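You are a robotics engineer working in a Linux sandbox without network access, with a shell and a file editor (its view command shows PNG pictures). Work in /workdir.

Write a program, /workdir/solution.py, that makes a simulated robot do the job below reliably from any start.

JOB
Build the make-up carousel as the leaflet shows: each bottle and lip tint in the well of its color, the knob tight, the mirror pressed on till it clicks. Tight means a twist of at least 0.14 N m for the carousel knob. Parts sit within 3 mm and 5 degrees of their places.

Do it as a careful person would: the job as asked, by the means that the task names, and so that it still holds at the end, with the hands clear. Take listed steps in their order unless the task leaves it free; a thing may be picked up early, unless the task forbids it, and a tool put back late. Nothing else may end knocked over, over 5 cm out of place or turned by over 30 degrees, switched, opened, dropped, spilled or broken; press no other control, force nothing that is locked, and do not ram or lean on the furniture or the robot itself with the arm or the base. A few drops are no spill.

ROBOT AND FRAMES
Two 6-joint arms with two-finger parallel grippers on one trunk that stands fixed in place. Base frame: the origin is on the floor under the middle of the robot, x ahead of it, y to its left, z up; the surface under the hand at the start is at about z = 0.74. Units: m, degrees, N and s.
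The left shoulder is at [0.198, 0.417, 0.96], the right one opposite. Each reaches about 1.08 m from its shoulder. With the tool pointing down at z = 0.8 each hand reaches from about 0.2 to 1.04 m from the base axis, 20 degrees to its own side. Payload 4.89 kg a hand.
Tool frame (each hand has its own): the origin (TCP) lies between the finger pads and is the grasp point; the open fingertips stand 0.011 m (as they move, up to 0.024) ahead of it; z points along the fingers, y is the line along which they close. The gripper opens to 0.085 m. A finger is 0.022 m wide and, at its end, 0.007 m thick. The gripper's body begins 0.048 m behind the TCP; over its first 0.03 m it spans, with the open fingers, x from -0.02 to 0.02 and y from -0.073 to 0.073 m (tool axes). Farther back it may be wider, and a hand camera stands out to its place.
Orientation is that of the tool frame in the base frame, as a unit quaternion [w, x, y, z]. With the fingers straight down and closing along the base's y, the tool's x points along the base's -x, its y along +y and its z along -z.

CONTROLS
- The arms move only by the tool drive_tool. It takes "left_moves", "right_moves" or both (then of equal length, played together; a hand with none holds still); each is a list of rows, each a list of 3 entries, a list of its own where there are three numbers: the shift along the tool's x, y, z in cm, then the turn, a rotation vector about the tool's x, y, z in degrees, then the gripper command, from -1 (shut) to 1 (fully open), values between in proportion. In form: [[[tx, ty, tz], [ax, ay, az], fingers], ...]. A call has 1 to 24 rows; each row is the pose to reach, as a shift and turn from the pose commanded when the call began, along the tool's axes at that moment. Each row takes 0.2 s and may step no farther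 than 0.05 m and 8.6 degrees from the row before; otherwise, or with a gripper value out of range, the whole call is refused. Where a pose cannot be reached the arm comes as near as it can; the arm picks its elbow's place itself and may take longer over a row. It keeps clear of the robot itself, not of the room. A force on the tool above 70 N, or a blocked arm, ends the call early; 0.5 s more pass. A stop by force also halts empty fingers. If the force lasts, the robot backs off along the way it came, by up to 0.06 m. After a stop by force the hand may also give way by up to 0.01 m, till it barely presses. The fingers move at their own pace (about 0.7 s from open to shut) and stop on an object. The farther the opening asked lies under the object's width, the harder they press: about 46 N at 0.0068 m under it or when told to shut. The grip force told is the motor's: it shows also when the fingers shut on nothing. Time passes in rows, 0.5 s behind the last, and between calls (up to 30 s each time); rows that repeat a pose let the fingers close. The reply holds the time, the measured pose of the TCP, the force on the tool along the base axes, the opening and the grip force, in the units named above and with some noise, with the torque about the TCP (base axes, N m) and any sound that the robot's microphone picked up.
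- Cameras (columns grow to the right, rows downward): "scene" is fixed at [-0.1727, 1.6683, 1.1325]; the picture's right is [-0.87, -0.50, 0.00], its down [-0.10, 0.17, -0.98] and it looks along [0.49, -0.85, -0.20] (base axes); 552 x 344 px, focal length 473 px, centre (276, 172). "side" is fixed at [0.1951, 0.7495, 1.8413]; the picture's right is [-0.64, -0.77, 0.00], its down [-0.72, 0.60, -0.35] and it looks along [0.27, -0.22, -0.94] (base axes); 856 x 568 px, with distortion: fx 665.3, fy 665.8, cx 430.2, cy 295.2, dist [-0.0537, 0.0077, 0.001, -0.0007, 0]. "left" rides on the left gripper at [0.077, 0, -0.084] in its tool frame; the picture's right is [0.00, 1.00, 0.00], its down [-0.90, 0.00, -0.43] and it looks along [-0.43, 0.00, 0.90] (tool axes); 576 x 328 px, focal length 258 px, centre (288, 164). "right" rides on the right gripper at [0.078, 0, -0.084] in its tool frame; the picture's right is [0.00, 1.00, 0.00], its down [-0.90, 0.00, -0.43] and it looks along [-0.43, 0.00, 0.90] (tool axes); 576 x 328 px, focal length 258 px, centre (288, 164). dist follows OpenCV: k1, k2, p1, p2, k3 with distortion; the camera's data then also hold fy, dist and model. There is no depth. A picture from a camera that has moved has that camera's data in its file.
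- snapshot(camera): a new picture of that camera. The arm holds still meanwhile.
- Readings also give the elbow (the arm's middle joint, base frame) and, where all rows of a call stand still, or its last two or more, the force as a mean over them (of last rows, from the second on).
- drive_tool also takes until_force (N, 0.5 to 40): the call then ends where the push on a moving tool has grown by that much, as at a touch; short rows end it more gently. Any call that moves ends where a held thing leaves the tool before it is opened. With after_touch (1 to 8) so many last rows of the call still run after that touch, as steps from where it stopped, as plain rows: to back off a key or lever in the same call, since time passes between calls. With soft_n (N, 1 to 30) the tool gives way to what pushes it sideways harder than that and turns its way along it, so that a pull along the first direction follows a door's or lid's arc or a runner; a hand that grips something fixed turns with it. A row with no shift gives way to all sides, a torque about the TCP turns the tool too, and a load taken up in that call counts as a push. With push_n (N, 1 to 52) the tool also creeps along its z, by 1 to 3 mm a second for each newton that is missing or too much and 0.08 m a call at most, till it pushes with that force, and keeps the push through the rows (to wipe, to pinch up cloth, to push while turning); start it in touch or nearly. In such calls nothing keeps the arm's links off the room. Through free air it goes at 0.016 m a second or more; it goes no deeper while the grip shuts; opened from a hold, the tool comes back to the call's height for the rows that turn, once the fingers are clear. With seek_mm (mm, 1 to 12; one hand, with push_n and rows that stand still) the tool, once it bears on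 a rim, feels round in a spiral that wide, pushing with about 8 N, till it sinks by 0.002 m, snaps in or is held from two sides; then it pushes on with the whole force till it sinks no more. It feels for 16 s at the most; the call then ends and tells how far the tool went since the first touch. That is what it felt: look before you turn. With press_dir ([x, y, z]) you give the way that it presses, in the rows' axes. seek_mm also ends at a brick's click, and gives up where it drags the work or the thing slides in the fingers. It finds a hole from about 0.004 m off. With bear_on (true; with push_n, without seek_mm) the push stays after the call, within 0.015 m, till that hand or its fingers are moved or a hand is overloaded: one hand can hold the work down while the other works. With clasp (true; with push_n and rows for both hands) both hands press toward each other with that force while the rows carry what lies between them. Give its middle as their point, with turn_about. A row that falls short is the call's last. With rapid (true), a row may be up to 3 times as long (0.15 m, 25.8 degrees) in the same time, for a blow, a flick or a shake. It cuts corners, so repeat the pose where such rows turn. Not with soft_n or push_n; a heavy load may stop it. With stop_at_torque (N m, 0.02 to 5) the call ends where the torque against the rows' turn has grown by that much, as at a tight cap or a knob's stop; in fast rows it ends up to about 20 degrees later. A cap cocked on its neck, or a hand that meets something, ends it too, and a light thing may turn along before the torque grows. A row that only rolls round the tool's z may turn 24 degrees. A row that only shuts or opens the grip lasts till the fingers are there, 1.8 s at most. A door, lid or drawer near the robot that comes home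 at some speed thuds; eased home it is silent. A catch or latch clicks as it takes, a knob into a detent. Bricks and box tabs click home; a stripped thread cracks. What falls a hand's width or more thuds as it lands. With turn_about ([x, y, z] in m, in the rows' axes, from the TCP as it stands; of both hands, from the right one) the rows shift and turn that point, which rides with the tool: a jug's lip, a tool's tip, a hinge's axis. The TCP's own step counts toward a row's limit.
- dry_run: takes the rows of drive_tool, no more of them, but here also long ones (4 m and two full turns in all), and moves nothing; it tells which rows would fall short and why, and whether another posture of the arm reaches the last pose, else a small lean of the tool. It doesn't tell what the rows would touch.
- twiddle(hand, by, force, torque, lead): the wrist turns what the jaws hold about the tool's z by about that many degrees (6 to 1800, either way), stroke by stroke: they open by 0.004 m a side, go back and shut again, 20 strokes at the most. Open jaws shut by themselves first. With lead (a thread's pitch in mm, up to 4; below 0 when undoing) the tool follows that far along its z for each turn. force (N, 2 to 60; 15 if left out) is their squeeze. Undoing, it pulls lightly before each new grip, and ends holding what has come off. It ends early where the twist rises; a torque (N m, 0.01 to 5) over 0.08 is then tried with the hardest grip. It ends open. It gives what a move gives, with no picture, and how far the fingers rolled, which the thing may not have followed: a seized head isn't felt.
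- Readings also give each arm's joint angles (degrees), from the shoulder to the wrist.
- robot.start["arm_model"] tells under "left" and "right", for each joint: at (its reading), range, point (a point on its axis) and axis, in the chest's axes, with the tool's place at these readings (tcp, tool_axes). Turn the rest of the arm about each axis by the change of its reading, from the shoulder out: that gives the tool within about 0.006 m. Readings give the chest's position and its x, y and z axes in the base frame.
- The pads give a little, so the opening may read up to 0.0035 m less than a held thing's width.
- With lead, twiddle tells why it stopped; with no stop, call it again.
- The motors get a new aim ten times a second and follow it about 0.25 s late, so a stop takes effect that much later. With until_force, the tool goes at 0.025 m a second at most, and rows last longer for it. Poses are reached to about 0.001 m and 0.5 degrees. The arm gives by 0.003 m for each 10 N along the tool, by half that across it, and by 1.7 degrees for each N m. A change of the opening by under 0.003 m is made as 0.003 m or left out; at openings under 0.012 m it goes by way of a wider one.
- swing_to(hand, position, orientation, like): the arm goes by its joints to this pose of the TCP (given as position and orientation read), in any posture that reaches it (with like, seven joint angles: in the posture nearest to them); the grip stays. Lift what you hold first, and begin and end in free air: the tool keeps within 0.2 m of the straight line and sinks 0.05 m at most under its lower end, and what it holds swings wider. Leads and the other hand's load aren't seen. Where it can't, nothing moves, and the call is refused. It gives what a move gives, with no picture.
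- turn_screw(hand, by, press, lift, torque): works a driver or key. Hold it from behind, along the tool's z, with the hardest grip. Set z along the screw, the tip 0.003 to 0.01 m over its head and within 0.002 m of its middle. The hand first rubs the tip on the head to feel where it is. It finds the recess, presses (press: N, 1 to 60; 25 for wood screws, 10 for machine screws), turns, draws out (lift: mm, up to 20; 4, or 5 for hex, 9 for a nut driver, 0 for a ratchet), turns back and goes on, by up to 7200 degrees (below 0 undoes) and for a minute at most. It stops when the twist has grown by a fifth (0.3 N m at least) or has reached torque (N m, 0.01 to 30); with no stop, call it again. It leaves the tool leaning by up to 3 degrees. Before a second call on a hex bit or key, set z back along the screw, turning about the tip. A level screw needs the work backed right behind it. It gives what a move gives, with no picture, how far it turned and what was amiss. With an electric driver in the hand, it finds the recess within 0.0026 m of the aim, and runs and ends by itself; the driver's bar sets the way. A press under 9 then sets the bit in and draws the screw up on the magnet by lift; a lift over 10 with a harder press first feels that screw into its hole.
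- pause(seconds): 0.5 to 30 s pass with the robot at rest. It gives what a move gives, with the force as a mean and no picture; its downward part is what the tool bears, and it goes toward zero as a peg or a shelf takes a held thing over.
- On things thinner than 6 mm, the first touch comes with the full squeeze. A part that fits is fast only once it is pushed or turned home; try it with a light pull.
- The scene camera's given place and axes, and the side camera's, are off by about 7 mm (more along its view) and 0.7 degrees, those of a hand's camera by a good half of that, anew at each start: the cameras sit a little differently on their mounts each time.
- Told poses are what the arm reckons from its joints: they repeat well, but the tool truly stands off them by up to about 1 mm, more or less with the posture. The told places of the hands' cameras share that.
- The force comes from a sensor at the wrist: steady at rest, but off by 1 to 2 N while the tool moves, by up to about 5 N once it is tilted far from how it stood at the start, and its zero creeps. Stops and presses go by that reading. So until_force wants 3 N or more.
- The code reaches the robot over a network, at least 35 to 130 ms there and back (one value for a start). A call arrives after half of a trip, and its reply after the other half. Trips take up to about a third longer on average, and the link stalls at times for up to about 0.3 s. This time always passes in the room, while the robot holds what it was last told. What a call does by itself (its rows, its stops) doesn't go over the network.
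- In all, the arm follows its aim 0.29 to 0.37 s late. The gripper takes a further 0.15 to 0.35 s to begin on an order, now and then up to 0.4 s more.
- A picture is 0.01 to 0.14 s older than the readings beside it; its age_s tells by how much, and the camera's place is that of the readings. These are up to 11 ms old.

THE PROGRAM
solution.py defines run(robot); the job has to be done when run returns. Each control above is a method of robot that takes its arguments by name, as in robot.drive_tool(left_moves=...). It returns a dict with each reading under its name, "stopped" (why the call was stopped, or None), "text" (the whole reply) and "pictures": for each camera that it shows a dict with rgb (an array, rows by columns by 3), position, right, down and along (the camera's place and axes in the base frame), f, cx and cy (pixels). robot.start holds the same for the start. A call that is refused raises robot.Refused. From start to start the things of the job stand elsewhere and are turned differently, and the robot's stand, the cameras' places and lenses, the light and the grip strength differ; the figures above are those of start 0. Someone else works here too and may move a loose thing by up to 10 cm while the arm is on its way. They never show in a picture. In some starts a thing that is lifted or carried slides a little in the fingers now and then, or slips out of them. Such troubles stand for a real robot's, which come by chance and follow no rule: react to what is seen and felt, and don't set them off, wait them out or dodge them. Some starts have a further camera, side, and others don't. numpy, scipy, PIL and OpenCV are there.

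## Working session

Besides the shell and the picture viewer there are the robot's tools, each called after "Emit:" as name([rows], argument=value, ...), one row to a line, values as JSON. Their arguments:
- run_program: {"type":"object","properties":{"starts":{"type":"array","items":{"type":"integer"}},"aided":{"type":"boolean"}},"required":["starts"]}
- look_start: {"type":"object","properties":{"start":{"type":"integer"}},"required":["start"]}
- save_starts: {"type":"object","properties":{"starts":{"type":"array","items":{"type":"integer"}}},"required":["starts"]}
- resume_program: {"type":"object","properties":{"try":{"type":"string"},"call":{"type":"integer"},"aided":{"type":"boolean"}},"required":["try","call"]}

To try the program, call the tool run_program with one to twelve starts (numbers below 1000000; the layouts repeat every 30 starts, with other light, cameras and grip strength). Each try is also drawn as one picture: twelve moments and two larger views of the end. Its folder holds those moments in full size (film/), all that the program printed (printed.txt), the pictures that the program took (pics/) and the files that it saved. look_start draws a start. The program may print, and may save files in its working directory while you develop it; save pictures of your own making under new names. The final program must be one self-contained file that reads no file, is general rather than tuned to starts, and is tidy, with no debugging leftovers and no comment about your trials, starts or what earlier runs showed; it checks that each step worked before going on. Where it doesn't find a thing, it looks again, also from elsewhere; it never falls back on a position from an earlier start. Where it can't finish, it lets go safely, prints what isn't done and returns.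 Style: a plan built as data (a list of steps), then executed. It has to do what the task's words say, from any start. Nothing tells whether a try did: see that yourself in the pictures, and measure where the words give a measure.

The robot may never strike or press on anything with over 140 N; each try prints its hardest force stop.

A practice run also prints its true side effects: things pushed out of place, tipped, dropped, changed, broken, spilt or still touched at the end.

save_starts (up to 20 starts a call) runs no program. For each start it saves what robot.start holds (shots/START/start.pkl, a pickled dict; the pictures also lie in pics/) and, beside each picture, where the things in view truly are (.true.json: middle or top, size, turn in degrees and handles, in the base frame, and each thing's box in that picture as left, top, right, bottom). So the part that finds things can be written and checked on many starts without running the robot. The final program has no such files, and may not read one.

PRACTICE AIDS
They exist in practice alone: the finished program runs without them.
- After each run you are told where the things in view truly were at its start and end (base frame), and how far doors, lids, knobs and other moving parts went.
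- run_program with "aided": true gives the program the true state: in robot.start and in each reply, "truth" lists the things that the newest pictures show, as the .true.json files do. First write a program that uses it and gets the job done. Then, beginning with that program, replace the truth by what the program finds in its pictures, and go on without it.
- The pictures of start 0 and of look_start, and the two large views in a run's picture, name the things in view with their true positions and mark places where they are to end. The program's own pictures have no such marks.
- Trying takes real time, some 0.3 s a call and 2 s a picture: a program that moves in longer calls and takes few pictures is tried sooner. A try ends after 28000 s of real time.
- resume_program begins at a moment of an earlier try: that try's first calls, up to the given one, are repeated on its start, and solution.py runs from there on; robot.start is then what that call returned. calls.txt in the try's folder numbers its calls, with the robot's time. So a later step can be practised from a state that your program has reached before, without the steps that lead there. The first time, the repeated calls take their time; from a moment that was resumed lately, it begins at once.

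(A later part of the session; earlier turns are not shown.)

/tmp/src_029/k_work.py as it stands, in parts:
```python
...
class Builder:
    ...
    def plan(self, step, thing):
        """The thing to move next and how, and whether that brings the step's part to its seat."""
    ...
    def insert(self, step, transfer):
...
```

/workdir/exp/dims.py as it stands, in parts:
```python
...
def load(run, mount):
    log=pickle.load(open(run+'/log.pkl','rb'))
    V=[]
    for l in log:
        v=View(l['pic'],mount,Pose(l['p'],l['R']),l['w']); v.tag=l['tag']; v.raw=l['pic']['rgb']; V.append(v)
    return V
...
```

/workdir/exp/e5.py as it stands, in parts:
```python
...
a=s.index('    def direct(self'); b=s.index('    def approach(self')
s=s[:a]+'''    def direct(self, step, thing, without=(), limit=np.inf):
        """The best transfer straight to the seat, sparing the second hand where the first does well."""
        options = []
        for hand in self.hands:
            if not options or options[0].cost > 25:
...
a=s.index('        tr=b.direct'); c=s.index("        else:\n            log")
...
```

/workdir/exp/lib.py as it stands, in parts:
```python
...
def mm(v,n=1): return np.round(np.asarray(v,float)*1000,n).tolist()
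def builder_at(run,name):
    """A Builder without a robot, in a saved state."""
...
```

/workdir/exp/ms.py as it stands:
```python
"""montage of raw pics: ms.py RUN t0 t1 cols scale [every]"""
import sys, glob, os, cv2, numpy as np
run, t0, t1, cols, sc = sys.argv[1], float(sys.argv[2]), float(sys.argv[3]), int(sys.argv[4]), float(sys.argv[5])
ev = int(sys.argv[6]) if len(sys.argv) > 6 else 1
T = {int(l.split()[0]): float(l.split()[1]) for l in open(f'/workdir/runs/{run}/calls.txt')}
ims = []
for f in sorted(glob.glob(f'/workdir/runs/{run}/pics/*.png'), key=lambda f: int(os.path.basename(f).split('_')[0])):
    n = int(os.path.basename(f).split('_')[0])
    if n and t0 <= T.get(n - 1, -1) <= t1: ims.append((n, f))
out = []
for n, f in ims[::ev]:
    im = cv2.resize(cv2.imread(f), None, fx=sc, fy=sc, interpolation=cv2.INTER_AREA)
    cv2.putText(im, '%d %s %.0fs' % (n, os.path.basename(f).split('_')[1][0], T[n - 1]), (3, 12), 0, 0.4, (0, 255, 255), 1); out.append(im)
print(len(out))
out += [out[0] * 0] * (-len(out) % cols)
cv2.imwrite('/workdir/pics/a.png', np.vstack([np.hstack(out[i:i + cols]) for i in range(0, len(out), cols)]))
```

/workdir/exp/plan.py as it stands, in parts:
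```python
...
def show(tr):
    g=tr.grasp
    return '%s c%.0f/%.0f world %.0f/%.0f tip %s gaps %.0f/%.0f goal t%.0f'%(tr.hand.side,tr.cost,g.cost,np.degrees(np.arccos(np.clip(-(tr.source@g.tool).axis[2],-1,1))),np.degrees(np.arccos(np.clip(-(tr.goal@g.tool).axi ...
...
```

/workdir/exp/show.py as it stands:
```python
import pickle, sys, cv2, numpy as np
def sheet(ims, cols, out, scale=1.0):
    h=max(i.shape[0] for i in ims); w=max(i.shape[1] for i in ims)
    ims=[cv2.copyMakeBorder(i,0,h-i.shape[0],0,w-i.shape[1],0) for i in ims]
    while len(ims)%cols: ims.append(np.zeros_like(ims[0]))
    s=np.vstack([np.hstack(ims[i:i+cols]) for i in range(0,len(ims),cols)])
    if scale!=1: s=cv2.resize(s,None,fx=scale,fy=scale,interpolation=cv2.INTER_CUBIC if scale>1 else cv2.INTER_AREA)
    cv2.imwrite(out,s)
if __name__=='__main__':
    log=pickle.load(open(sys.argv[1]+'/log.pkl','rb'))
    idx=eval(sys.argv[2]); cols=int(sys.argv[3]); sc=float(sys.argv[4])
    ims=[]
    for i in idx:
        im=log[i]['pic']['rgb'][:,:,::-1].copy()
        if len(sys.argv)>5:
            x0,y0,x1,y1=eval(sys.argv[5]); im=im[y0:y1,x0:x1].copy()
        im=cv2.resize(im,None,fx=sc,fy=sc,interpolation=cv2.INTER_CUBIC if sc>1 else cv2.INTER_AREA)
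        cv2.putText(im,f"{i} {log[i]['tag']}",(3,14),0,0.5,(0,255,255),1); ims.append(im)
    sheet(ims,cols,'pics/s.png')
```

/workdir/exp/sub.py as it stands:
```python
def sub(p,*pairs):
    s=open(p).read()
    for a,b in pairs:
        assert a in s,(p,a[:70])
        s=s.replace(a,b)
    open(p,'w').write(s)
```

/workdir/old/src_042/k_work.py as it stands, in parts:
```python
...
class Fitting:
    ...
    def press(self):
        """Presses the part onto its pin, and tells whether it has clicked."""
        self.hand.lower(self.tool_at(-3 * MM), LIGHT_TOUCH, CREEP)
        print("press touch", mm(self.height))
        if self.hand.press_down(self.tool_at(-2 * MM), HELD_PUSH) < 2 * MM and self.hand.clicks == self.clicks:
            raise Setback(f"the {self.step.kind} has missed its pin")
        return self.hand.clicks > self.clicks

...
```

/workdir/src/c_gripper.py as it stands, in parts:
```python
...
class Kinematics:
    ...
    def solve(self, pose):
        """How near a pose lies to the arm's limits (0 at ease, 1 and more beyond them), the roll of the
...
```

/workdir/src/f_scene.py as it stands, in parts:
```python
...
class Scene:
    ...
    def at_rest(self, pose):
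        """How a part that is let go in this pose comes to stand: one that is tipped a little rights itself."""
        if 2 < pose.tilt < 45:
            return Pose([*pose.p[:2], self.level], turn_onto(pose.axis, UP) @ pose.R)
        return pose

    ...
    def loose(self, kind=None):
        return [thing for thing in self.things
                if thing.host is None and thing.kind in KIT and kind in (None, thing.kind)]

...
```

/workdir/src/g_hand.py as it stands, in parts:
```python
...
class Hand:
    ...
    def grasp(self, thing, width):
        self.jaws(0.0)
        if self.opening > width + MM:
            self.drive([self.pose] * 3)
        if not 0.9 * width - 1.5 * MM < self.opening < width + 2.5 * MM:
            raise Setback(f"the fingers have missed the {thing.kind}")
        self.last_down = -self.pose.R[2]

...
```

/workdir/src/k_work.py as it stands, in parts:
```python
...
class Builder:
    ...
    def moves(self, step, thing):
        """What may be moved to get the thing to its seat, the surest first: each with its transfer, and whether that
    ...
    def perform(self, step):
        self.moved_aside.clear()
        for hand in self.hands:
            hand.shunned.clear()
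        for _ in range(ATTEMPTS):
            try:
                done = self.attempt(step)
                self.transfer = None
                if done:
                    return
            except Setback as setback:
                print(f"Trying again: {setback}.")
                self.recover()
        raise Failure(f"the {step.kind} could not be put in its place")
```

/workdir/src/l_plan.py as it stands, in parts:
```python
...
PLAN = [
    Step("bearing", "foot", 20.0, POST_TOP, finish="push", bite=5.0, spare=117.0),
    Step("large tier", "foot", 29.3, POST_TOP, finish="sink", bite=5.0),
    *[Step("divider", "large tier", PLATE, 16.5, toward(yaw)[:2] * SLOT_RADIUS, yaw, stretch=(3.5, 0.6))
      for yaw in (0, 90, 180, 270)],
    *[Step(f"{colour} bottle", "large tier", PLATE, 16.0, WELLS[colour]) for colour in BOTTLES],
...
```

View /workdir/pics/b.png

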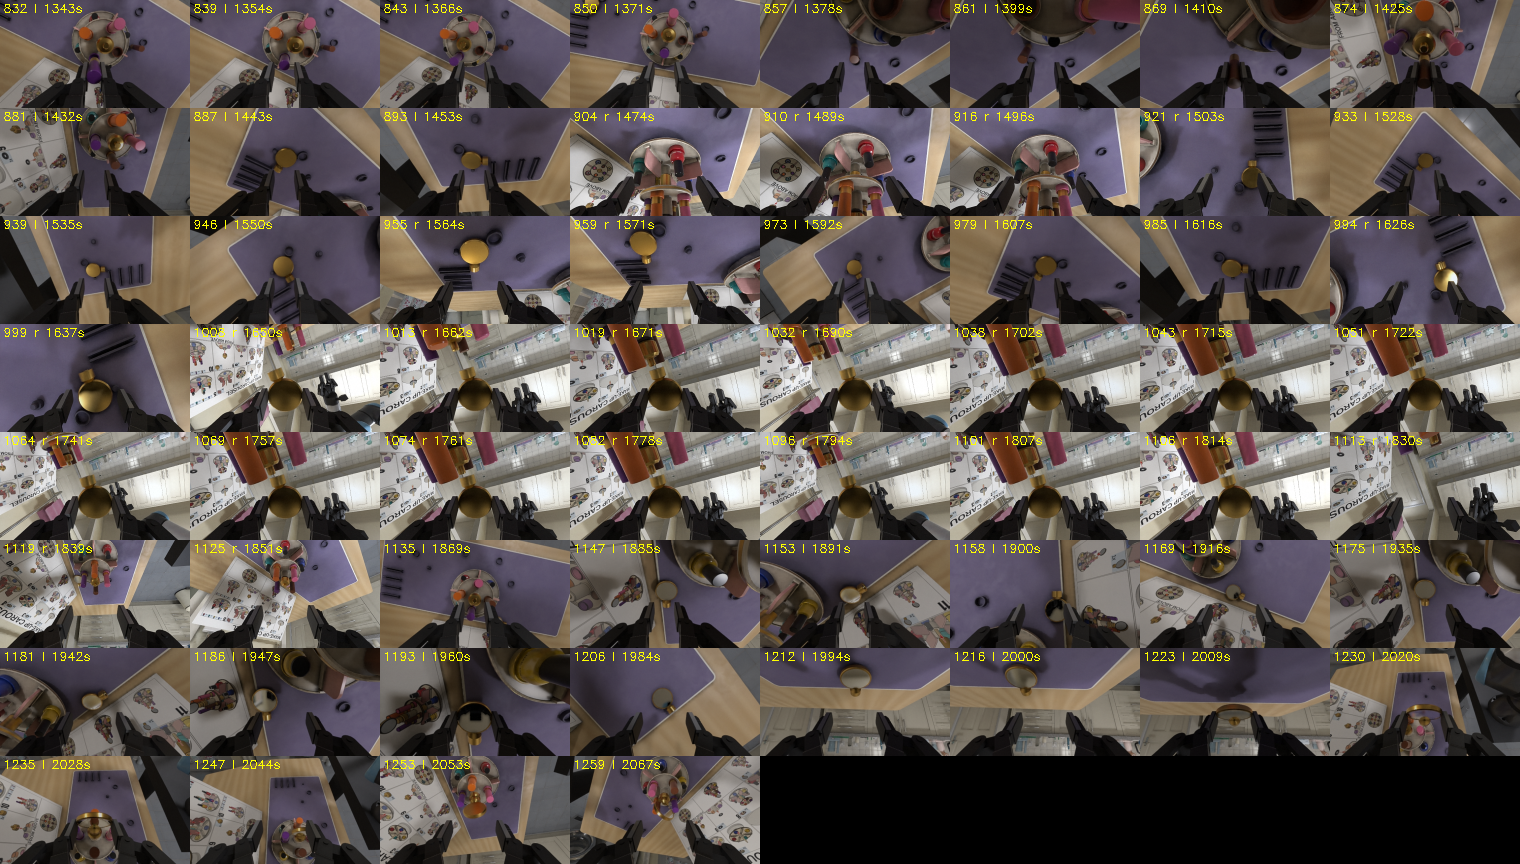

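View /workdir/runs/043_start128/film.png

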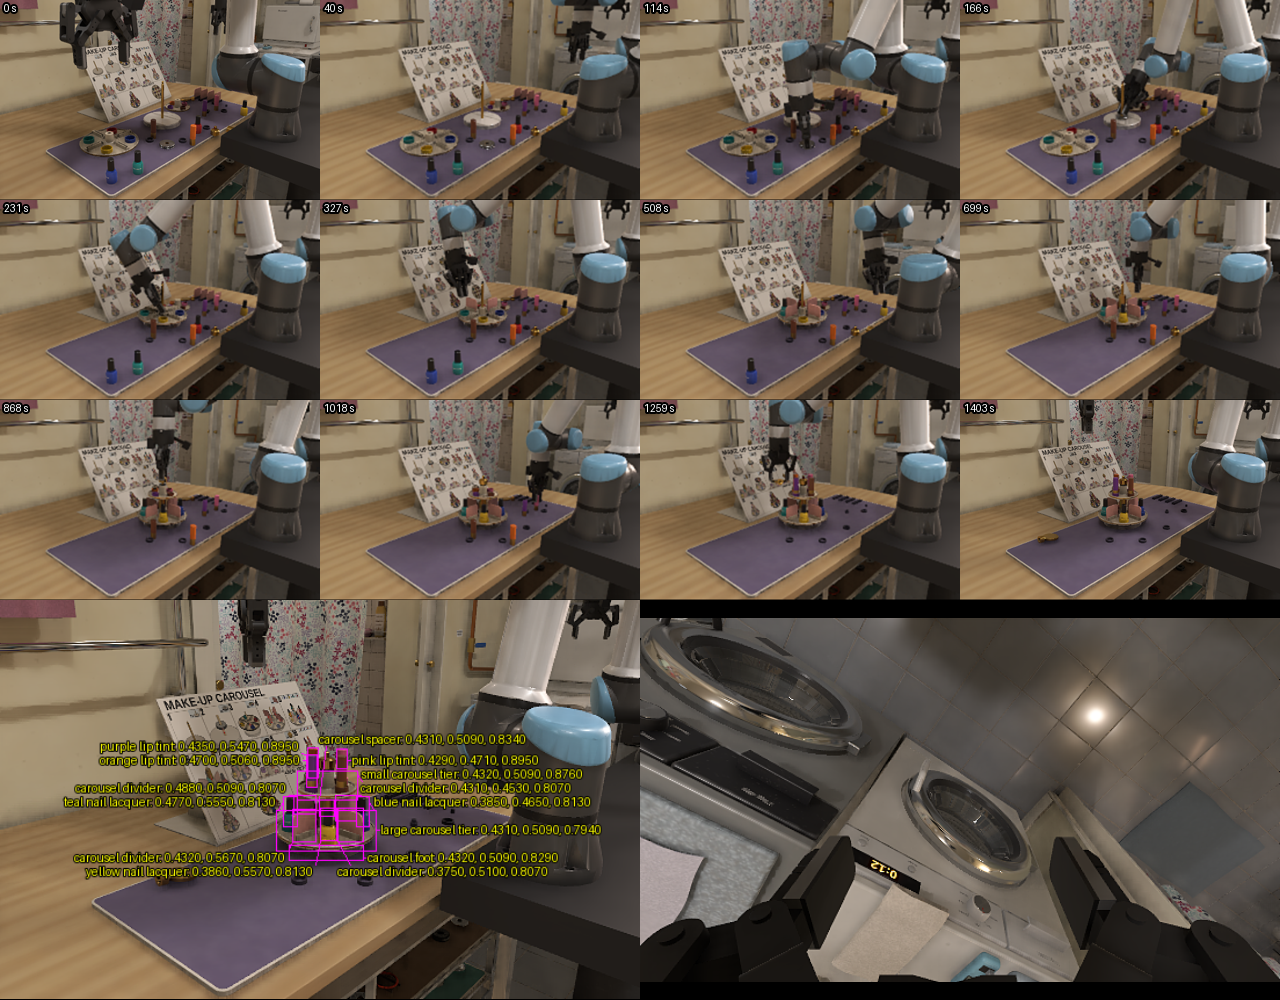

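```bash
cd /workdir && for r in runs/035_* runs/036_* runs/042_*; do echo "$(basename $r) $(sed -n '/^CP 18/,$p' $r/log.txt | grep 'take #\|seated\|caught\|Trying\|press touch' | sed 's/^ *//; s/take #[0-9]* mirror //; s/> //; s/ gap 6//; s/, /,/g; s/\.0\b//g; s/seated mirror/S/; s/Trying again/TA/; s/press touch/pt/' | cut -c1-62 | tr '\n' '|' | cut -c1-330)"; done
```

```text
035_start47 left c81 lean 52 world 50/55 tip [-3,3,33]|caught 1.3|caught 1.4|caught 1.5|caught 1.8|caught 1.8|caught 2|caught 2.3|caught 2.2|pt 3.1|S 0.67 [-0.7,1,0.5] 0.5 True|
035_start48 left c45 lean -52 world 45/55 tip [-3,4,34]|pt 2.2|S 0.69 [-0,-0.3,-0.5] 1 True|
035_start49 
035_start50 right c37 lean -45 world 51/48 tip [-3,4,34]|caught -2.1|caught -1.8|caught -1.7|pt 0.6|S 0.6 [1.3,-0,-0.1] 0 True|
035_start51 left c63 lean -52 world 43/53 tip [-0,1,33]|caught 0.2|caught 0.9|caught 1.5|caught -0.2|caught 0.1|caught 0.2|caught 0.1|caught 0.3|caught 0.2|caught 0.2|caught 2.1|caught 2.2|caught 2.4|caught -1.1|pt 0.9|S 0.63 [0.5,-0.7,0.4] 0.1 False|S 0.57 [-0.1,-0.1,-0.4] 0 True|
035_start52 
035_start53 right c45 lean 38 world 59/42 tip [-2,5,34]|pt 1.3|S 0.79 [-0.2,-0.2,0] 0 True|
035_start54 left c41 lean -45 world 44/48 tip [3,4,34]|caught 1.7|caught 1.4|caught 1.5|caught 3.8|caught 3.6|caught 2.8|caught 3.1|caught 3.2|caught 2.7|caught 1.1|caught 0.5|caught 0.9|caught 0.9|caught 0.7|caught 1|TA: the mirror does not go in.|left c34 lean -52 world 36/55 tip [3,3,33]|TA: the fingers have missed the mirror.|left c20 l
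035_start56 
035_start57 left c36 lean -45 world 49/45 tip [0,5,34]|pt 1.5|S 0.61 [-0,0,-1.2] 0.2 True|
036_start61 left c80 lean 53 world 45/55 tip [-3,2,34]|pt 1.4|S 0.72 [-0.4,0.2,-0] 0.2 True|
036_start62 left c62 lean 60 world 44/60 tip [-0,1,33]|TA: no way to the mirror.|left c75 lean 53 world 50/55 tip [3,2,34]|TA: no way to the mirror.|left c75 lean 53 world 53/55 tip [-1,-1,37]|TA: no way to the mirror.|left c76 lean -53 world 50/55 tip [3,2,34]|TA: no way to the mirror.|left c79 lean 75 world 30/76 tip [1,-4,44]|TA: no way 
036_start63 left c20 lean -60 world 38/60 tip [0,-2,36]|TA: the left arm fell short: out of reach.|left c96 lean -68 world 28/68 tip [-0,2,33]|pt 1.4|S 0.64 [0.7,0.6,0.7] 0 True|
036_start69 left c61 lean 68 world 38/68 tip [-0,-3,36]|pt 1.7|S 0.71 [0.4,-0.2,-0.2] 0.1 True|
036_start71 right c34 lean -45 world 51/48 tip [-3,4,34]|pt 2|S 0.62 [0.5,0.4,0.8] 0 True|
036_start72 
036_start73 left c61 lean 45 world 48/45 tip [-0,4,33]|pt 1.3|S 0.7 [0.1,-0.1,0.1] 0 True|
036_start75 right c96 lean 60 world 37/62 tip [-3,2,34]|TA: the right arm fell short: out of reach.|right c96 lean 60 world 37/62 tip [-3,2,34]|caught -1.6|pt 2.5|TA: the right arm fell short: stopped in row 3 (right hand): t|TA: no way to park the right arm.|TA: no way to park the right arm.|TA: no way to park the right arm.|TA: no way to 
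036_start76 left c20 lean -105 world 10/9 tip [0,-2,42]|left c18 lean -45 world 52/45 tip [-0,2,33]|pt 1.2|S 0.65 [0,0.1,-0.7] 0 True|
036_start79 right c44 lean 45 world 57/48 tip [-3,4,34]|pt 1.4|S 0.8 [0.5,-0.3,0] 0 True|
042_start102 right c30 lean 38 world 59/42 tip [-2,3,34]|pt 1|S 0.82 [0.3,-0.6,-0] 0 True|
042_start105 left c40 lean 135 world 30/40 tip [-5,4,47]|left c102 lean 67 world 29/69 tip [-3,2,33]|caught -0.1|caught -1.1|caught -0.3|caught -0.1|caught -1.8|caught 1.4|caught -1.8|caught -0.1|caught 0.8|pt 1.8|S 0.63 [-0.3,0,-0.1] 0.2 True|
042_start60 right c20 lean 68 world 29/67 tip [0,-2,32]|TA: something is in the way of the mirror.|right c34 lean -68 world 29/67 tip [-0,-2,32]|TA: something is in the way of the mirror.|right c49 lean 75 world 22/76 tip [2,0,37]|caught 1.2|pt 2.9|S 0.72 [0.4,-1.6,1.2] 0 True|
042_start64 left c49 lean -75 world 20/21 tip [6,-0,34]|left c59 lean 60 world 37/60 tip [0,-0,32]|pt 1.2|S 0.72 [-0.3,0.2,-0.1] 0 True|
042_start66 right c45 lean -45 world 52/48 tip [-2,5,35]|pt 0.8|S 0.57 [-1,-2.1,0.5] 0.7 False|S 0.56 [0.2,-0.8,-0.6] 0 True|
042_start82 left c62 lean 60 world 43/60 tip [0,1,33]|pt 1.3|S 0.71 [-0.6,0.8,0.2] 0 True|
042_start85 left c27 lean -98 world 6/5 tip [6,-3,48]|left c18 lean -52 world 45/53 tip [-0,1,33]|caught 0.9|caught 1.5|caught 1.1|caught 2.1|caught 7.1|pt 2.3|S 0.67 [0.2,-0.7,0] 1.3 False|S 0.67 [0.1,-0.5,0.3] 0 True|
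042_start86 left c50 lean 135 world 40/40 tip [-5,4,47]|left c59 lean 60 world 37/60 tip [0,-0,32]|caught -1.4|pt 1.3|S 0.69 [-0.3,0.2,-0] 0 True|
042_start88 left c64 lean 60 world 36/60 tip [0,2,32]|caught 0.1|pt 2.2|S 0.68 [-0.9,0.5,-0] 0.5 True|
042_start89 left c21 lean 60 world 39/60 tip [-0,-1,33]|caught -1.5|pt 1.5|S 0.72 [-0.6,0.6,-0] 0 True|
```

```bash
cd /workdir && cat exp/lib.py | head -60; cat exp/ov.py; cat exp/plan.py; grep -n 'CP 18' -A12 runs/042_start60/log.txt | cut -c1-150; ls runs/042_start60/st | wc -l
```

```text
import pickle,sys,glob,json,time
for f in sorted(glob.glob('/workdir/src/*.py')): exec(compile(open(f).read(),f,'exec'))
from show import sheet
class FakeRobot:
    class Refused(Exception): pass
    def __init__(s,n): s.start=pickle.load(open(f'/workdir/shots/{n%30}/start.pkl','rb'))
def truth(s): return json.load(open(f'/workdir/shots/{s%30}/pics/000_scene.true.json'))['things']
def runlog(s): return pickle.load(open(sorted(glob.glob(f'/workdir/runs/0*_start{s}/log.pkl'))[-1],'rb'))
def views_of(log,mounts=None):
    mounts=mounts or {'left':Pose(),'right':Pose()}; V=[]
    for l in log:
        v=View(l['pic'],Camera(mounts[l['cam']]),Pose(l['p'],l['R']),l['w']); v.tag=l['tag']; v.cam=l['cam']; v.raw=l['pic']['rgb']; V.append(v)
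    return V
def pic_log(run):
    out=[]
    for f in sorted(glob.glob(run+'/pics/*.png')):
        n,cam=f.split('/')[-1][:-4].split('_')
        if n=='000' or cam not in('left','right'): continue
        pic=json.load(open(f[:-4]+'.json')); pic['rgb']=cv2.imread(f)[:,:,::-1].copy()
        ax=Rotation.from_matrix(np.array([pic['right'],pic['down'],pic['along']]).T).as_matrix()
        tool=Pose(pic['position'],ax)@CAMERA_ON_TOOL.inverse
        out.append(dict(cam=cam,pic=pic,p=tool.p,R=tool.R,w=0.085,tag=''))
    return out
def survey_log(s):
    run=sorted(glob.glob(f'/workdir/runs/00[78]_start{s}'))[-1]; L=pic_log(run)
    k=0
    for l in L:
        if l['pic']['position'][2]>1.22: l['tag']='wide'
        else: l['tag']='survey' if k<8 else 'calib'; k+=1
    return L
STARTS=[0,2,4,5,6,7,8,9,10,12,13,15,16,17,25]
def scene_of(V):
    sc=Scene(); sc.set_tray(*find_tray([v for v in V if v.cam=='left'],sc.level)[:2]); sc.set_leaflet(*find_leaflet(sc,[v for v in V if v.cam=='left'])); return sc
def ortho(V,frame,half,pitch,z=0.0):
    g=level_grid(frame.raised(z),half,pitch); acc=np.zeros(g.shape); W=np.zeros(g.shape[:2])
    for v in V:
        px=v.project(g); w=v.contains(px)*(sample(v.uncovered(),px)>0.99)*unit(v.camera.p-g)[...,2]**60+1e-30
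        b=w>W; acc[b]=sample(v.raw.astype(np.float32),px)[b]; W[b]=w[b]
    return acc[::-1,:,::-1].astype(np.uint8).copy()
NAMES={'carousel foot':'foot','turntable bearing':'bearing','large carousel tier':'large tier','carousel divider':'divider','carousel spacer':'spacer','small carousel tier':'small tier'}
def kind_of(n): return NAMES.get(n) or n.split()[0]+(' bottle' if 'lacquer' in n else ' tint')
def true_things(T,upright=True):
    out=[]
    for t in T:
        k=kind_of(t['name'])
        if upright and t['tilt']>2: continue
        out.append(Thing(k,Pose([*t['centre'][:2],t['foot_top_z'][0]],turn(z=t['yaw']))))
    return out
def overlay(v,things,S=2,colour=(0,255,0)):
    im=cv2.resize(v.raw[:,:,::-1],None,fx=S,fy=S,interpolation=cv2.INTER_CUBIC)
    for t in things:
        e=outline(v,t,[o.placed for o in things if o is not t])
        for p in (e.pixels+0.5)*S-0.5: cv2.circle(im,(int(p[0]*16),int(p[1]*16)),12,colour,-1,cv2.LINE_AA,4)
    return im
def calibrated(s):
    p,R,T=pickle.load(open('/workdir/pics/cal.pkl','rb'))[s]
    V=views_of(survey_log(s),{'left':Pose(p,R),'right':Pose()})
    return V,[Thing(k,Pose(a,b)) for k,a,b in T]
def detected(s):
    p,R,T=pickle.load(open(f'/workdir/pics/det{s}.pkl','rb'))
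# usage: ov.py run "[pic numbers]" cols scale [crop x0,y0,x1,y1] [nodraw]
from lib import *
def load_state(run,n):
    S=pickle.load(open(f'/workdir/runs/{run}/st/{n:03d}.pkl','rb'))
    T=[Thing(k,Pose(*p),s) for k,p,s,h in S['things']]
    for t,x in zip(T,S['things']): t.host=None if x[3] is None else T[x[3]]
    m,c,cal,asked,load,grip,pose,w=S['hands'][S['side']=='right']
    fs=[f for f in sorted(glob.glob(f'/workdir/runs/{run}/pics/*.png'),key=lambda f:int(f.split('/')[-1].split('_')[0])) if f.endswith(('left.png','right.png')) and '/000_' not in f]
    f=fs[n-1+len(fs)-len(glob.glob(f'/workdir/runs/{run}/st/*.pkl'))]
    pic=json.load(open(f[:-4]+'.json')); pic['rgb']=cv2.imread(f)[:,:,::-1].copy()
    cam=Camera(pic,Pose(*pose)); cam.given,cam.error,cam.tray_colour=Pose(*m[0]),Pose(*m[1]),c
    v=View(pic['rgb'],cam,Pose(*pose),w,None if load is None else T[load],grip and Pose(*grip)); v.raw=pic['rgb']
    return v,T,S
if __name__=='__main__':
    run=glob.glob('/workdir/runs/'+sys.argv[1]+'*')[0].split('/')[-1]; sc=float(sys.argv[4]); ims=[]
    for n in eval(sys.argv[2]):
        v,T,S=load_state(run,n); v.raw=(255*(v.raw/255.)**0.8).astype(np.uint8)
        im=overlay(v,[] if len(sys.argv)>6 else T,sc)
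        if len(sys.argv)>5 and sys.argv[5]!='-':
            x0,y0,x1,y1=(np.array(eval(sys.argv[5]))*sc).astype(int); im=im[y0:y1,x0:x1].copy()
        cv2.putText(im,str(n),(3,14),0,0.5,(0,255,255),1); ims.append(im)
    sheet(ims,int(sys.argv[3]),'/workdir/pics/a.png')
# planner timing on saved states: plan.py run cp step [topple kinds]
from lib import *
def show(tr):
    g=tr.grasp
    return '%s c%.0f/%.0f world %.0f/%.0f tip %s gaps %.0f/%.0f goal t%.0f'%(tr.hand.side,tr.cost,g.cost,np.degrees(np.arccos(np.clip(-(tr.source@g.tool).axis[2],-1,1))),np.degrees(np.arccos(np.clip(-(tr.goal@g.tool).axis[2],-1,1))),mm(g.tool@(UP*tip_reach(g.width)),0),(tr.opening-g.width)*500,(tr.release-g.width)*500,tr.goal.tilt)
def simulate(b,step,log):
    for k in range(5):
        t0=time.time(); th=min(b.scene.loose(step.kind),key=lambda e:(e.pose.tilt<2 if k else 0,flat_distance(e.pose.p,b.hands[0].arm.base)))
        if getattr(b,'first',None) and b.first.kind==step.kind and b.first.host is None: th=b.first
        for o,tr,fin in b.moves(step,th):
            if fin:
                log.append((tr.cost,time.time()-t0,'%s t%.0f: %s %.1fs'%(th.kind,th.pose.tilt,show(tr),time.time()-t0))); th.pose=tr.goal.raised(-step.spare*MM); th.host=b.scene.one(step.host); b.moved_aside.clear(); return True
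            log.append((999,time.time()-t0,'STAGE %s t%.0f: %s %.1fs'%(o.kind,o.pose.tilt,show(tr),time.time()-t0))); o.pose=b.scene.at_rest(tr.goal); b.moved_aside.append(o); break
        else:
            log.append((999,time.time()-t0,'NONE %s t%.0f %.1fs'%(th.kind,th.pose.tilt,time.time()-t0))); break
    th.pose=step.seat(b.scene); th.host=b.scene.one(step.host); return False
if __name__=='__main__':
    for run in sys.argv[1].split(','):
        b=builder_at(run,'cp00'); log=[]; t0=time.time()
        for step in PLAN:
            if b.scene.loose(step.kind): simulate(b,step,log)
        print(run,'%.0fs'%(time.time()-t0)); print('\n'.join(' '+l for c,t,l in log if c>=float(sys.argv[2]) or t>8))
383:CP 18 call 839 t=1281 cpu=191 pic=250 mirror
384-  seen mirror 0.70 [-1.23, 0.41, -0.54] [0.2, 1.0, 1.1] t97
385-  take #872 mirror right c20 lean 68 world 29/67 tip [0.0, -2.0, 32.0] gap 6
386-  seen mirror 0.75 [-0.68, -1.01, -1.15] [0.8, -0.5, 0.8] t96
387-    #879 drive {'until_force': 7.0} z=780.0 F=[-0.7, 1.7, 4.4] w=64.3 | stopped in row 12 (right hand): TOUCH
388-  ! take something is in the way of the mirror
389-  > Trying again: something is in the way of the mirror.
390-  seen mirror 0.71 [-0.06, 0.19, -0.37] [-0.2, -0.6, 0.1] t97
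391-  take #907 mirror right c34 lean -68 world 29/67 tip [-0.0, -2.0, 32.0] gap 6
392-  seen mirror 0.80 [-0.58, 0.54, -1.47] [-0.4, 0.0, 0.0] t97
393-    #915 drive {'until_force': 7.0} z=779.7 F=[-0.8, 1.6, 4.1] w=64.3 | stopped in row 12 (right hand): TOUCH
394-  ! take something is in the way of the mirror
395-  > Trying again: something is in the way of the mirror.
293
```

```bash
cd /workdir/exp && export OMP_NUM_THREADS=1 OPENBLAS_NUM_THREADS=1 && python - <<'E'
import pickle
for n in range(250,294):
    S=pickle.load(open(f'/workdir/runs/042_start60/st/{n:03d}.pkl','rb')); print(n,S['call'],end=' | ')
print([ (k,[round(x*1000) for x in p[0]],round(s,2)) for k,p,s,h in S['things'] if h is None])
E
python ov.py 042_start60 "[252,260,261,269]" 2 1.3
```

```text
250 838 | 251 842 | 252 845 | 253 848 | 254 855 | 255 858 | 256 861 | 257 864 | 258 867 | 259 870 | 260 873 | 261 875 | 262 877 | 263 887 | 264 890 | 265 893 | 266 896 | 267 899 | 268 902 | 269 908 | 270 910 | 271 912 | 272 923 | 273 926 | 274 929 | 275 932 | 276 935 | 277 938 | 278 944 | 279 946 | 280 948 | 281 951 | 282 955 | 283 960 | 284 962 | 285 965 | 286 967 | 287 971 | 288 983 | 289 985 | 290 987 | 291 991 | 292 994 | 293 997 | [('foot', [486, 511, 749], np.float64(0.7)), ('rack', [563, 164, 747], 0.0), ('rack', [455, 164, 748], 0.0), ('rack', [527, 164, 748], 0.0), ('pedestal', [419, 304, 748], 0.0), ('rack', [491, 164, 748], 0.0), ('cup', [334, 440, 748], np.float64(0.66)), ('cup', [334, 580, 748], np.float64(0.64)), ('cup', [414, 649, 748], np.float64(0.62)), ('cup', [374, 244, 748], np.float64(0.52))]
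```

View /workdir/pics/a.png

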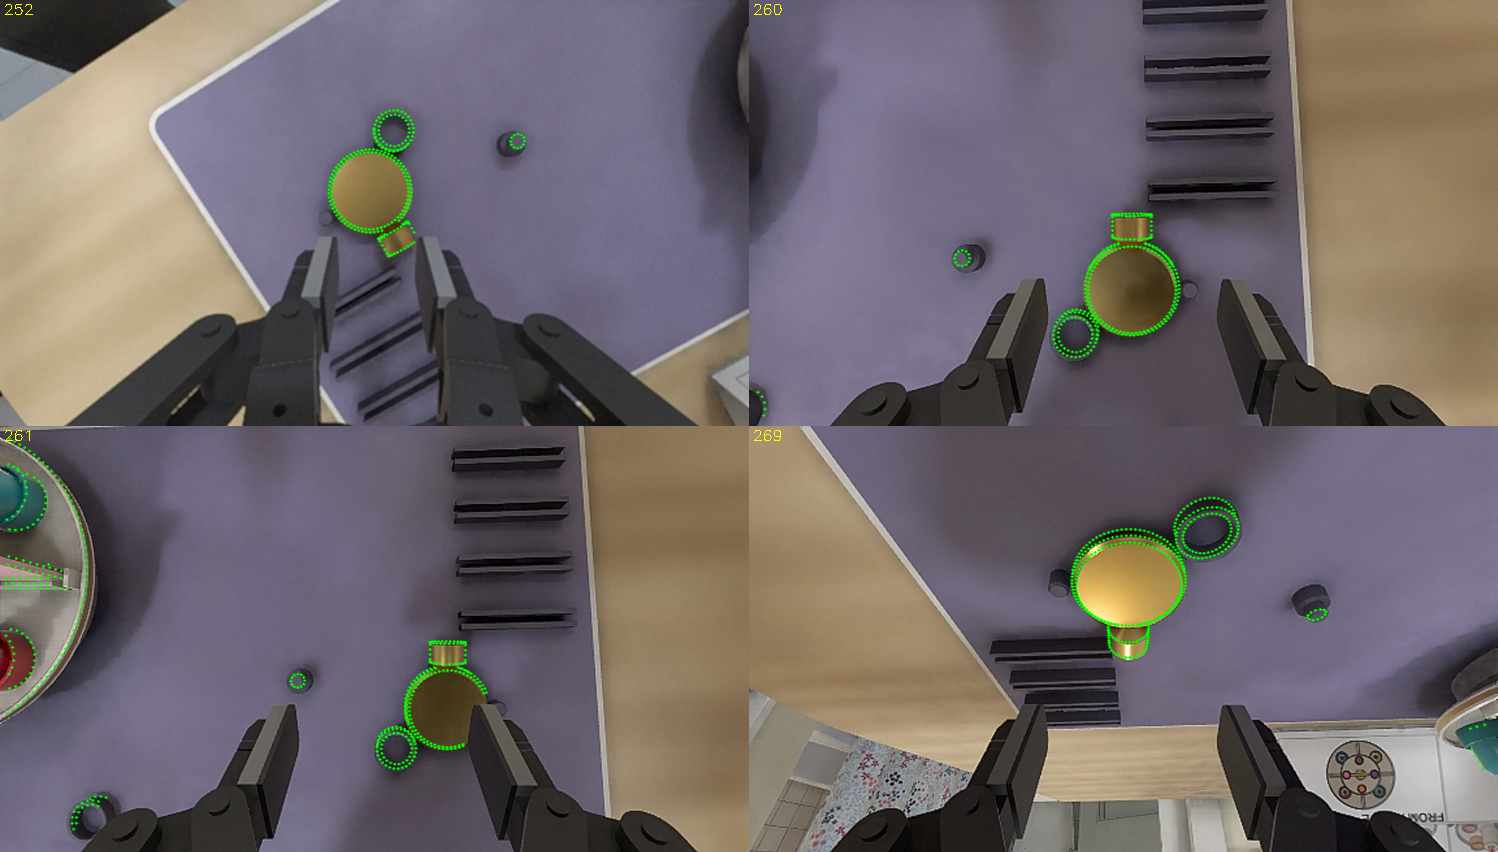

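```bash
cd /workdir && python exp/ms.py 043_start128 1240 1330 6 0.42; cat exp/lib.py | sed -n '60,100p'; sed -n '835,875p' runs/043_start128/calls.txt | awk '{printf "%s:%s:%s ", $1,$2,substr($4,1,3)}'; cat runs/043_start128/pics/000_scene.json
```

```text
22
    p,R,T=pickle.load(open(f'/workdir/pics/det{s}.pkl','rb'))
    V=views_of(survey_log(s),{'left':Pose(p,R),'right':Pose()})
    return V,[Thing(k,Pose(a,b),c) for k,a,b,c in T]
def crop(v,t,others=(),S=None,size=150,draw=True,pad=1.3):
    c=v.project(t.middle); half=pad*v.focal*t.shape.extent/(v.camera.inverse@t.middle)[2]; S=size/2/half
    M=np.array([[S,0,(half-c[0])*S],[0,S,(half-c[1])*S]])
    im=cv2.warpAffine((255*(v.raw[:,:,::-1]/255.)**0.8).astype(np.uint8),M,(size,size),flags=cv2.INTER_CUBIC)
    if draw:
        e=outline(v,t,[o.placed for o in others if o is not t])
        for p in e.pixels@M[:,:2].T+M[:,2]: cv2.circle(im,(int(p[0]*16),int(p[1]*16)),12,(0,255,0),-1,cv2.LINE_AA,4)
    return im
def crops(V,t,T=(),n=4,**k):
    ok=[v for v in V if v.contains(v.project(t.middle),12) and (v.camera.inverse@t.middle)[2]>0 and outline(v,t).share>0.6]
    ok=sorted(ok,key=lambda v:np.linalg.norm(v.camera.p-t.middle))[:n]
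    ims=[crop(v,t,T,**k) for v in ok]; sz=k.get('size',150)
    return ims+[np.zeros((sz,sz,3),np.uint8)]*(n-len(ims))
def mm(v,n=1): return np.round(np.asarray(v,float)*1000,n).tolist()
def builder_at(run,name):
    """A Builder without a robot, in a saved state."""
    run=sorted(glob.glob('/workdir/runs/'+run+'*'))[0]; S=pickle.load(open(f'{run}/{name}.pkl','rb'))
    b=Builder(FakeRobot(int(run.split('start')[-1]))); sc=b.scene
    sc.things=[Thing(k,Pose(*p),s) for k,p,s,h in S['things']]
    for t,x in zip(sc.things,S['things']): t.host=None if x[3] is None else sc.things[x[3]]
    sc.set_tray(Pose(*S['tray'][0]),S['tray'][1]); sc.leaflet=KDTree(S['leaflet'])
    for h,(m,c,cal,asked,load,grip,pose,w) in zip(b.hands,S['hands']):
        h.camera.given,h.camera.error,h.camera.tray_colour,h.camera.calibrated,h.asked=Pose(*m[0]),Pose(*m[1]),c,cal,asked
        h.load,h.grip,h.pose,h.opening=None if load is None else sc.things[load],grip and Pose(*grip),Pose(*pose),w
    return b
835:1253.9:dry 836:1259.1:dri 837:1263.8:dri 838:1266.2:dri 839:1267.8:dri 840:1269.2:dri 841:1270.7:dri 842:1270.8:dry 843:1276.0:dri 844:1277.9:dri 845:1278.0:sna 846:1278.1:dry 847:1281.0:dri 848:1281.0:sna 849:1281.2:dry 850:1284.1:dri 851:1284.2:sna 852:1285.1:dry 853:1289.8:dri 854:1289.9:dry 855:1291.8:dri 856:1291.9:sna 857:1292.0:dry 858:1294.9:dri 859:1295.0:sna 860:1295.1:dry 861:1298.0:dri 862:1298.1:sna 863:1299.0:dry 864:1303.8:dri 865:1303.8:dry 866:1305.8:dri 867:1305.8:sna 868:1305.9:dry 869:1308.9:dri 870:1308.9:sna 871:1309.0:dry 872:1312.0:dri 873:1312.0:sna 874:1313.0:dry 875:1317.7:dri {"position": [-0.1917, 1.2279, 1.1544], "right": [-0.7447, -0.6674, 0.0], "down": [-0.2064, 0.2303, -0.951], "along": [0.6347, -0.7082, -0.3093], "f": 472.6, "cx": 276.0, "cy": 172.0, "age_s":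 0.125}
```

View /workdir/pics/a.png

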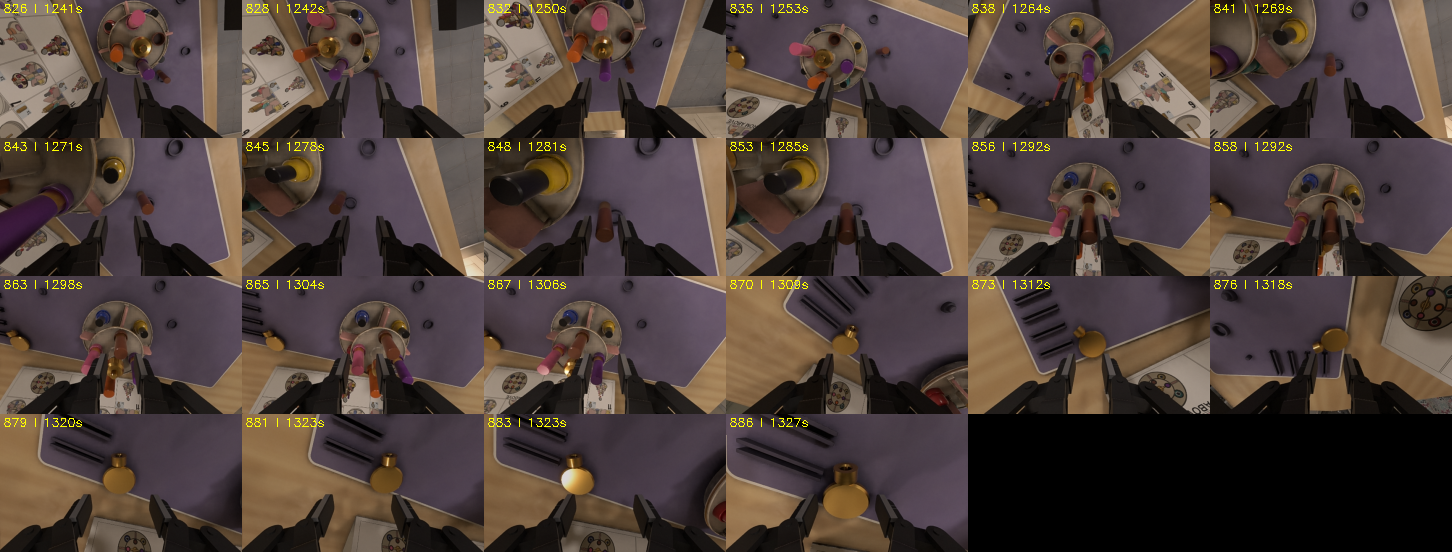

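```bash
cd /workdir && python - <<'E'
import sys; sys.path.insert(0,'exp')
from sub import sub
sub('exp/ms.py',("T = {int(l.split()[0]): float(l.split()[1]) for l in open(f'/workdir/runs/{run}/calls.txt')}","T = [(int(l.split()[0]), float(l.split()[1])) for l in open(f'/workdir/runs/{run}/calls.txt') if 'snapshot' in l]"),
("""    if n and t0 <= T.get(n - 1, -1) <= t1: ims.append((n, f))""","""    if n:
        c, t = T.pop(0)
        if t0 <= t <= t1: ims.append(((c, t), f))"""),
("'%d %s %.0fs' % (n, os.path.basename(f).split('_')[1][0], T[n - 1])","'%d %s %.0fs' % (n[0], os.path.basename(f).split('_')[1][0], n[1])"))
import cv2, numpy as np
ims=[cv2.resize(cv2.imread(f'/workdir/shots/{s}/pics/000_scene.png'),None,fx=1.4,fy=1.4) for s in (8,0,2,1)]
cv2.imwrite('pics/a.png',np.vstack([np.hstack(ims[:2]),np.hstack(ims[2:])]))
E
for s in 8 0 2 1; do cat shots/$s/pics/000_scene.json; echo; done; ls runs | grep -E 'start(8|38|68)$'
```

```text
{"position": [0.2873, -0.3876, 1.2098], "right": [0.9948, -0.1023, 0.0], "down": [-0.0395, -0.3844, -0.9223], "along": [0.0943, 0.9175, -0.3865], "f": 472.6, "cx": 276.0, "cy": 172.0, "age_s": 0.079}
{"position": [-0.1727, 1.6683, 1.1325], "right": [-0.8679, -0.4967, 0.0], "down": [-0.0983, 0.1717, -0.9802], "along": [0.4869, -0.8508, -0.1978], "f": 472.6, "cx": 276.0, "cy": 172.0, "age_s": 0.027}
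{"position": [1.092, 1.1167, 1.3551], "right": [-0.9556, 0.2947, 0.0], "down": [0.1151, 0.3731, -0.9206], "along": [-0.2713, -0.8798, -0.3904], "f": 472.6, "cx": 276.0, "cy": 172.0, "age_s": 0.087}
{"position": [-0.038, -0.2023, 1.2058], "right": [0.4898, -0.8719, 0.0], "down": [-0.3536, -0.1987, -0.914], "along": [0.7969, 0.4477, -0.4056], "f": 433.0, "cx": 276.0, "cy": 172.0, "age_s": 0.106}
007_start8
030_start8
031_start38
032_start38
```

View /workdir/pics/a.png

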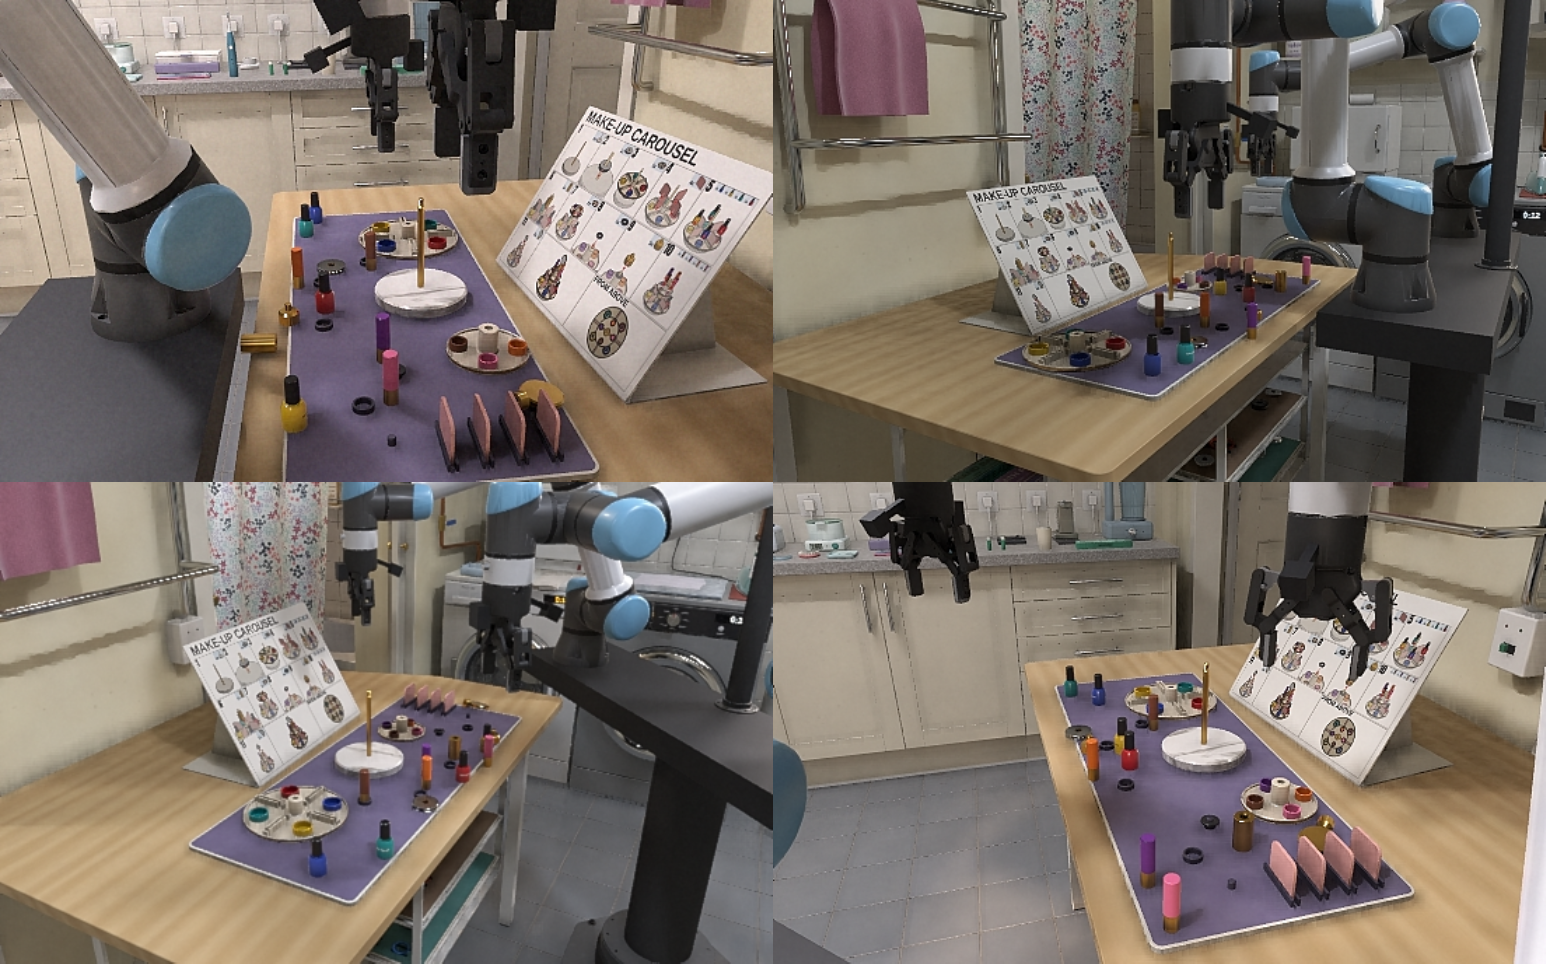

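```bash
cd /workdir/exp && export OMP_NUM_THREADS=1 OPENBLAS_NUM_THREADS=1 && python ms.py 043_start128 1255 1300 4 0.6 && cat k1.py | head -30 && python - <<'E'
from lib import *
import plan
b=builder_at('032_start38','cp18'); sc=b.scene
print(mm(sc.tray.p,0),mm(sc.tray_half,0),mm(sc.leaflet.data[[0,44,-45,-1]],0))
th=sc.loose('mirror')[0]
for k in range(2):
    o,tr,fin=next(b.moves(PLAN[18],th)); print(o.kind,fin,plan.show(tr),mm(tr.source.p,0),mm(tr.goal.p,0))
    for P in (tr.source@tr.grasp.tool,tr.goal@tr.grasp.tool):
        J=tr.hand.arm.solve(P)[2]; print(mm(J,0),mm(sc.leaflet.query(J)[0],0))
    o.pose=sc.at_rest(tr.goal); b.moved_aside.append(o)
    if fin: break
E
python - <<'E'
import pickle,numpy as np
s=pickle.load(open('/workdir/shots/8/start.pkl','rb')); print(s['arm_model']['left'], s['left_elbow'], s['left_joint angles'])
E
```

```text
6
from lib import *
def angles(arm,pose):
    wrist = arm.wrist_centre(pose) - arm.base
    radius = np.hypot(wrist[0], wrist[1]); swing = np.arctan2(wrist[1], wrist[0]) - arm.sense * np.arcsin(min(arm.OFFSET / radius, 1))
    out = np.array([np.cos(swing), np.sin(swing), 0]); left = np.cross(UP, out); hinge = unit(np.cross(pose.axis, left)); reach = wrist - arm.WRIST * hinge
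    x, z = reach@out, reach[2]
    c=(x * x + z * z - arm.UPPER_ARM ** 2 - arm.FOREARM ** 2)/ (2 * arm.UPPER_ARM * arm.FOREARM); elbow=np.arccos(np.clip(c,-1,1))
    lift = np.arctan2(x, z) - np.arctan2(arm.FOREARM * np.sin(elbow), arm.UPPER_ARM + arm.FOREARM * np.cos(elbow))
    return np.degrees([swing,lift,elbow,lift + elbow - np.arctan2(-hinge[2], hinge@out),np.arccos(np.clip(arm.sense * pose.axis@left, -1, 1)),arm.sense * np.arctan2(pose.R[:, 1]@hinge, -pose.R[:, 0]@hinge)]).round(0),round(c,3)
if __name__=='__main__':
  for n in (234,235,236,245,246,247,248,249,250,251):
    b=builder_at('036_start75','st/%03d'%n); h=b.hands[1]; print(n,pickle.load(open('/workdir/runs/036_start75/st/%03d.pkl'%n,'rb'))['call'],mm(h.pose.p,0),h.pose.axis.round(2),angles(h.arm,h.pose),np.round(h.demands(h.pose),2))
  print(FakeRobot(15).start['arm_model']['right'])
[394.0, 510.0, 748.0] [400.0, 160.0] [[586.0, 634.0, 740.0], [620.0, 240.0, 740.0], [712.0, 645.0, 1023.0], [745.0, 251.0, 1023.0]]
mirror True left c43/14 world 33/62 tip [-3.0, 1.0, 34.0] gaps 6/6 goal t0 [495.0, 218.0, 761.0] [435.0, 511.0, 919.0]
[[516.0, 462.0, 1024.0], [528.0, 328.0, 1024.0], [619.0, 336.0, 982.0]] [192.0, 192.0, 92.0]
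[[572.0, 575.0, 1161.0], [611.0, 447.0, 1161.0], [661.0, 462.0, 1076.0]] [200.0, 181.0, 84.0]
{'at': [-33.97, -27.21, 0.0, 129.43, 102.18, 90.02, -34.08], 'range': [[-170.0, 170.0], [-95.0, 112.0], [0.0, 0.0], [2.0, 164.0], [-66.0, 273.0], [-170.0, 170.0], [-175.0, 175.0]], 'point': [[0.06, 0.42, 0.0], [0.1371, 0.3055, 0.0], [0.1371, 0.3055, 0.0], [-0.0973, 0.3056, 0.378], [0.2205, 0.5197, 0.295], [0.2914, 0.4143, 0.295], [0.3743, 0.4702, 0.1949]], 'axis': [[0.0, 0.0, -1.0], [-0.5587, 0.8294, 0.0], [0.0, 0.0, 0.0], [-0.5587, 0.8294, 0.0], [0.5587, -0.8294, 0.0], [0.8294, 0.5587, -0.0006], [0.0007, 0.0001, 1.0]], 'slides': [False, False, False, False, False, False, False], 'tcp': [0.3742, 0.4702, 0.0529], 'tool_axes': [[-1.0, 0.002, 0.0007], [0.002, 1.0, -0.0001], [-0.0007, -0.0001, -1.0]]} [-0.0971, 0.3059, 1.3379] [-34.0, -27.2, 0.0, 129.4, 102.2, 90.0, -34.1]
```

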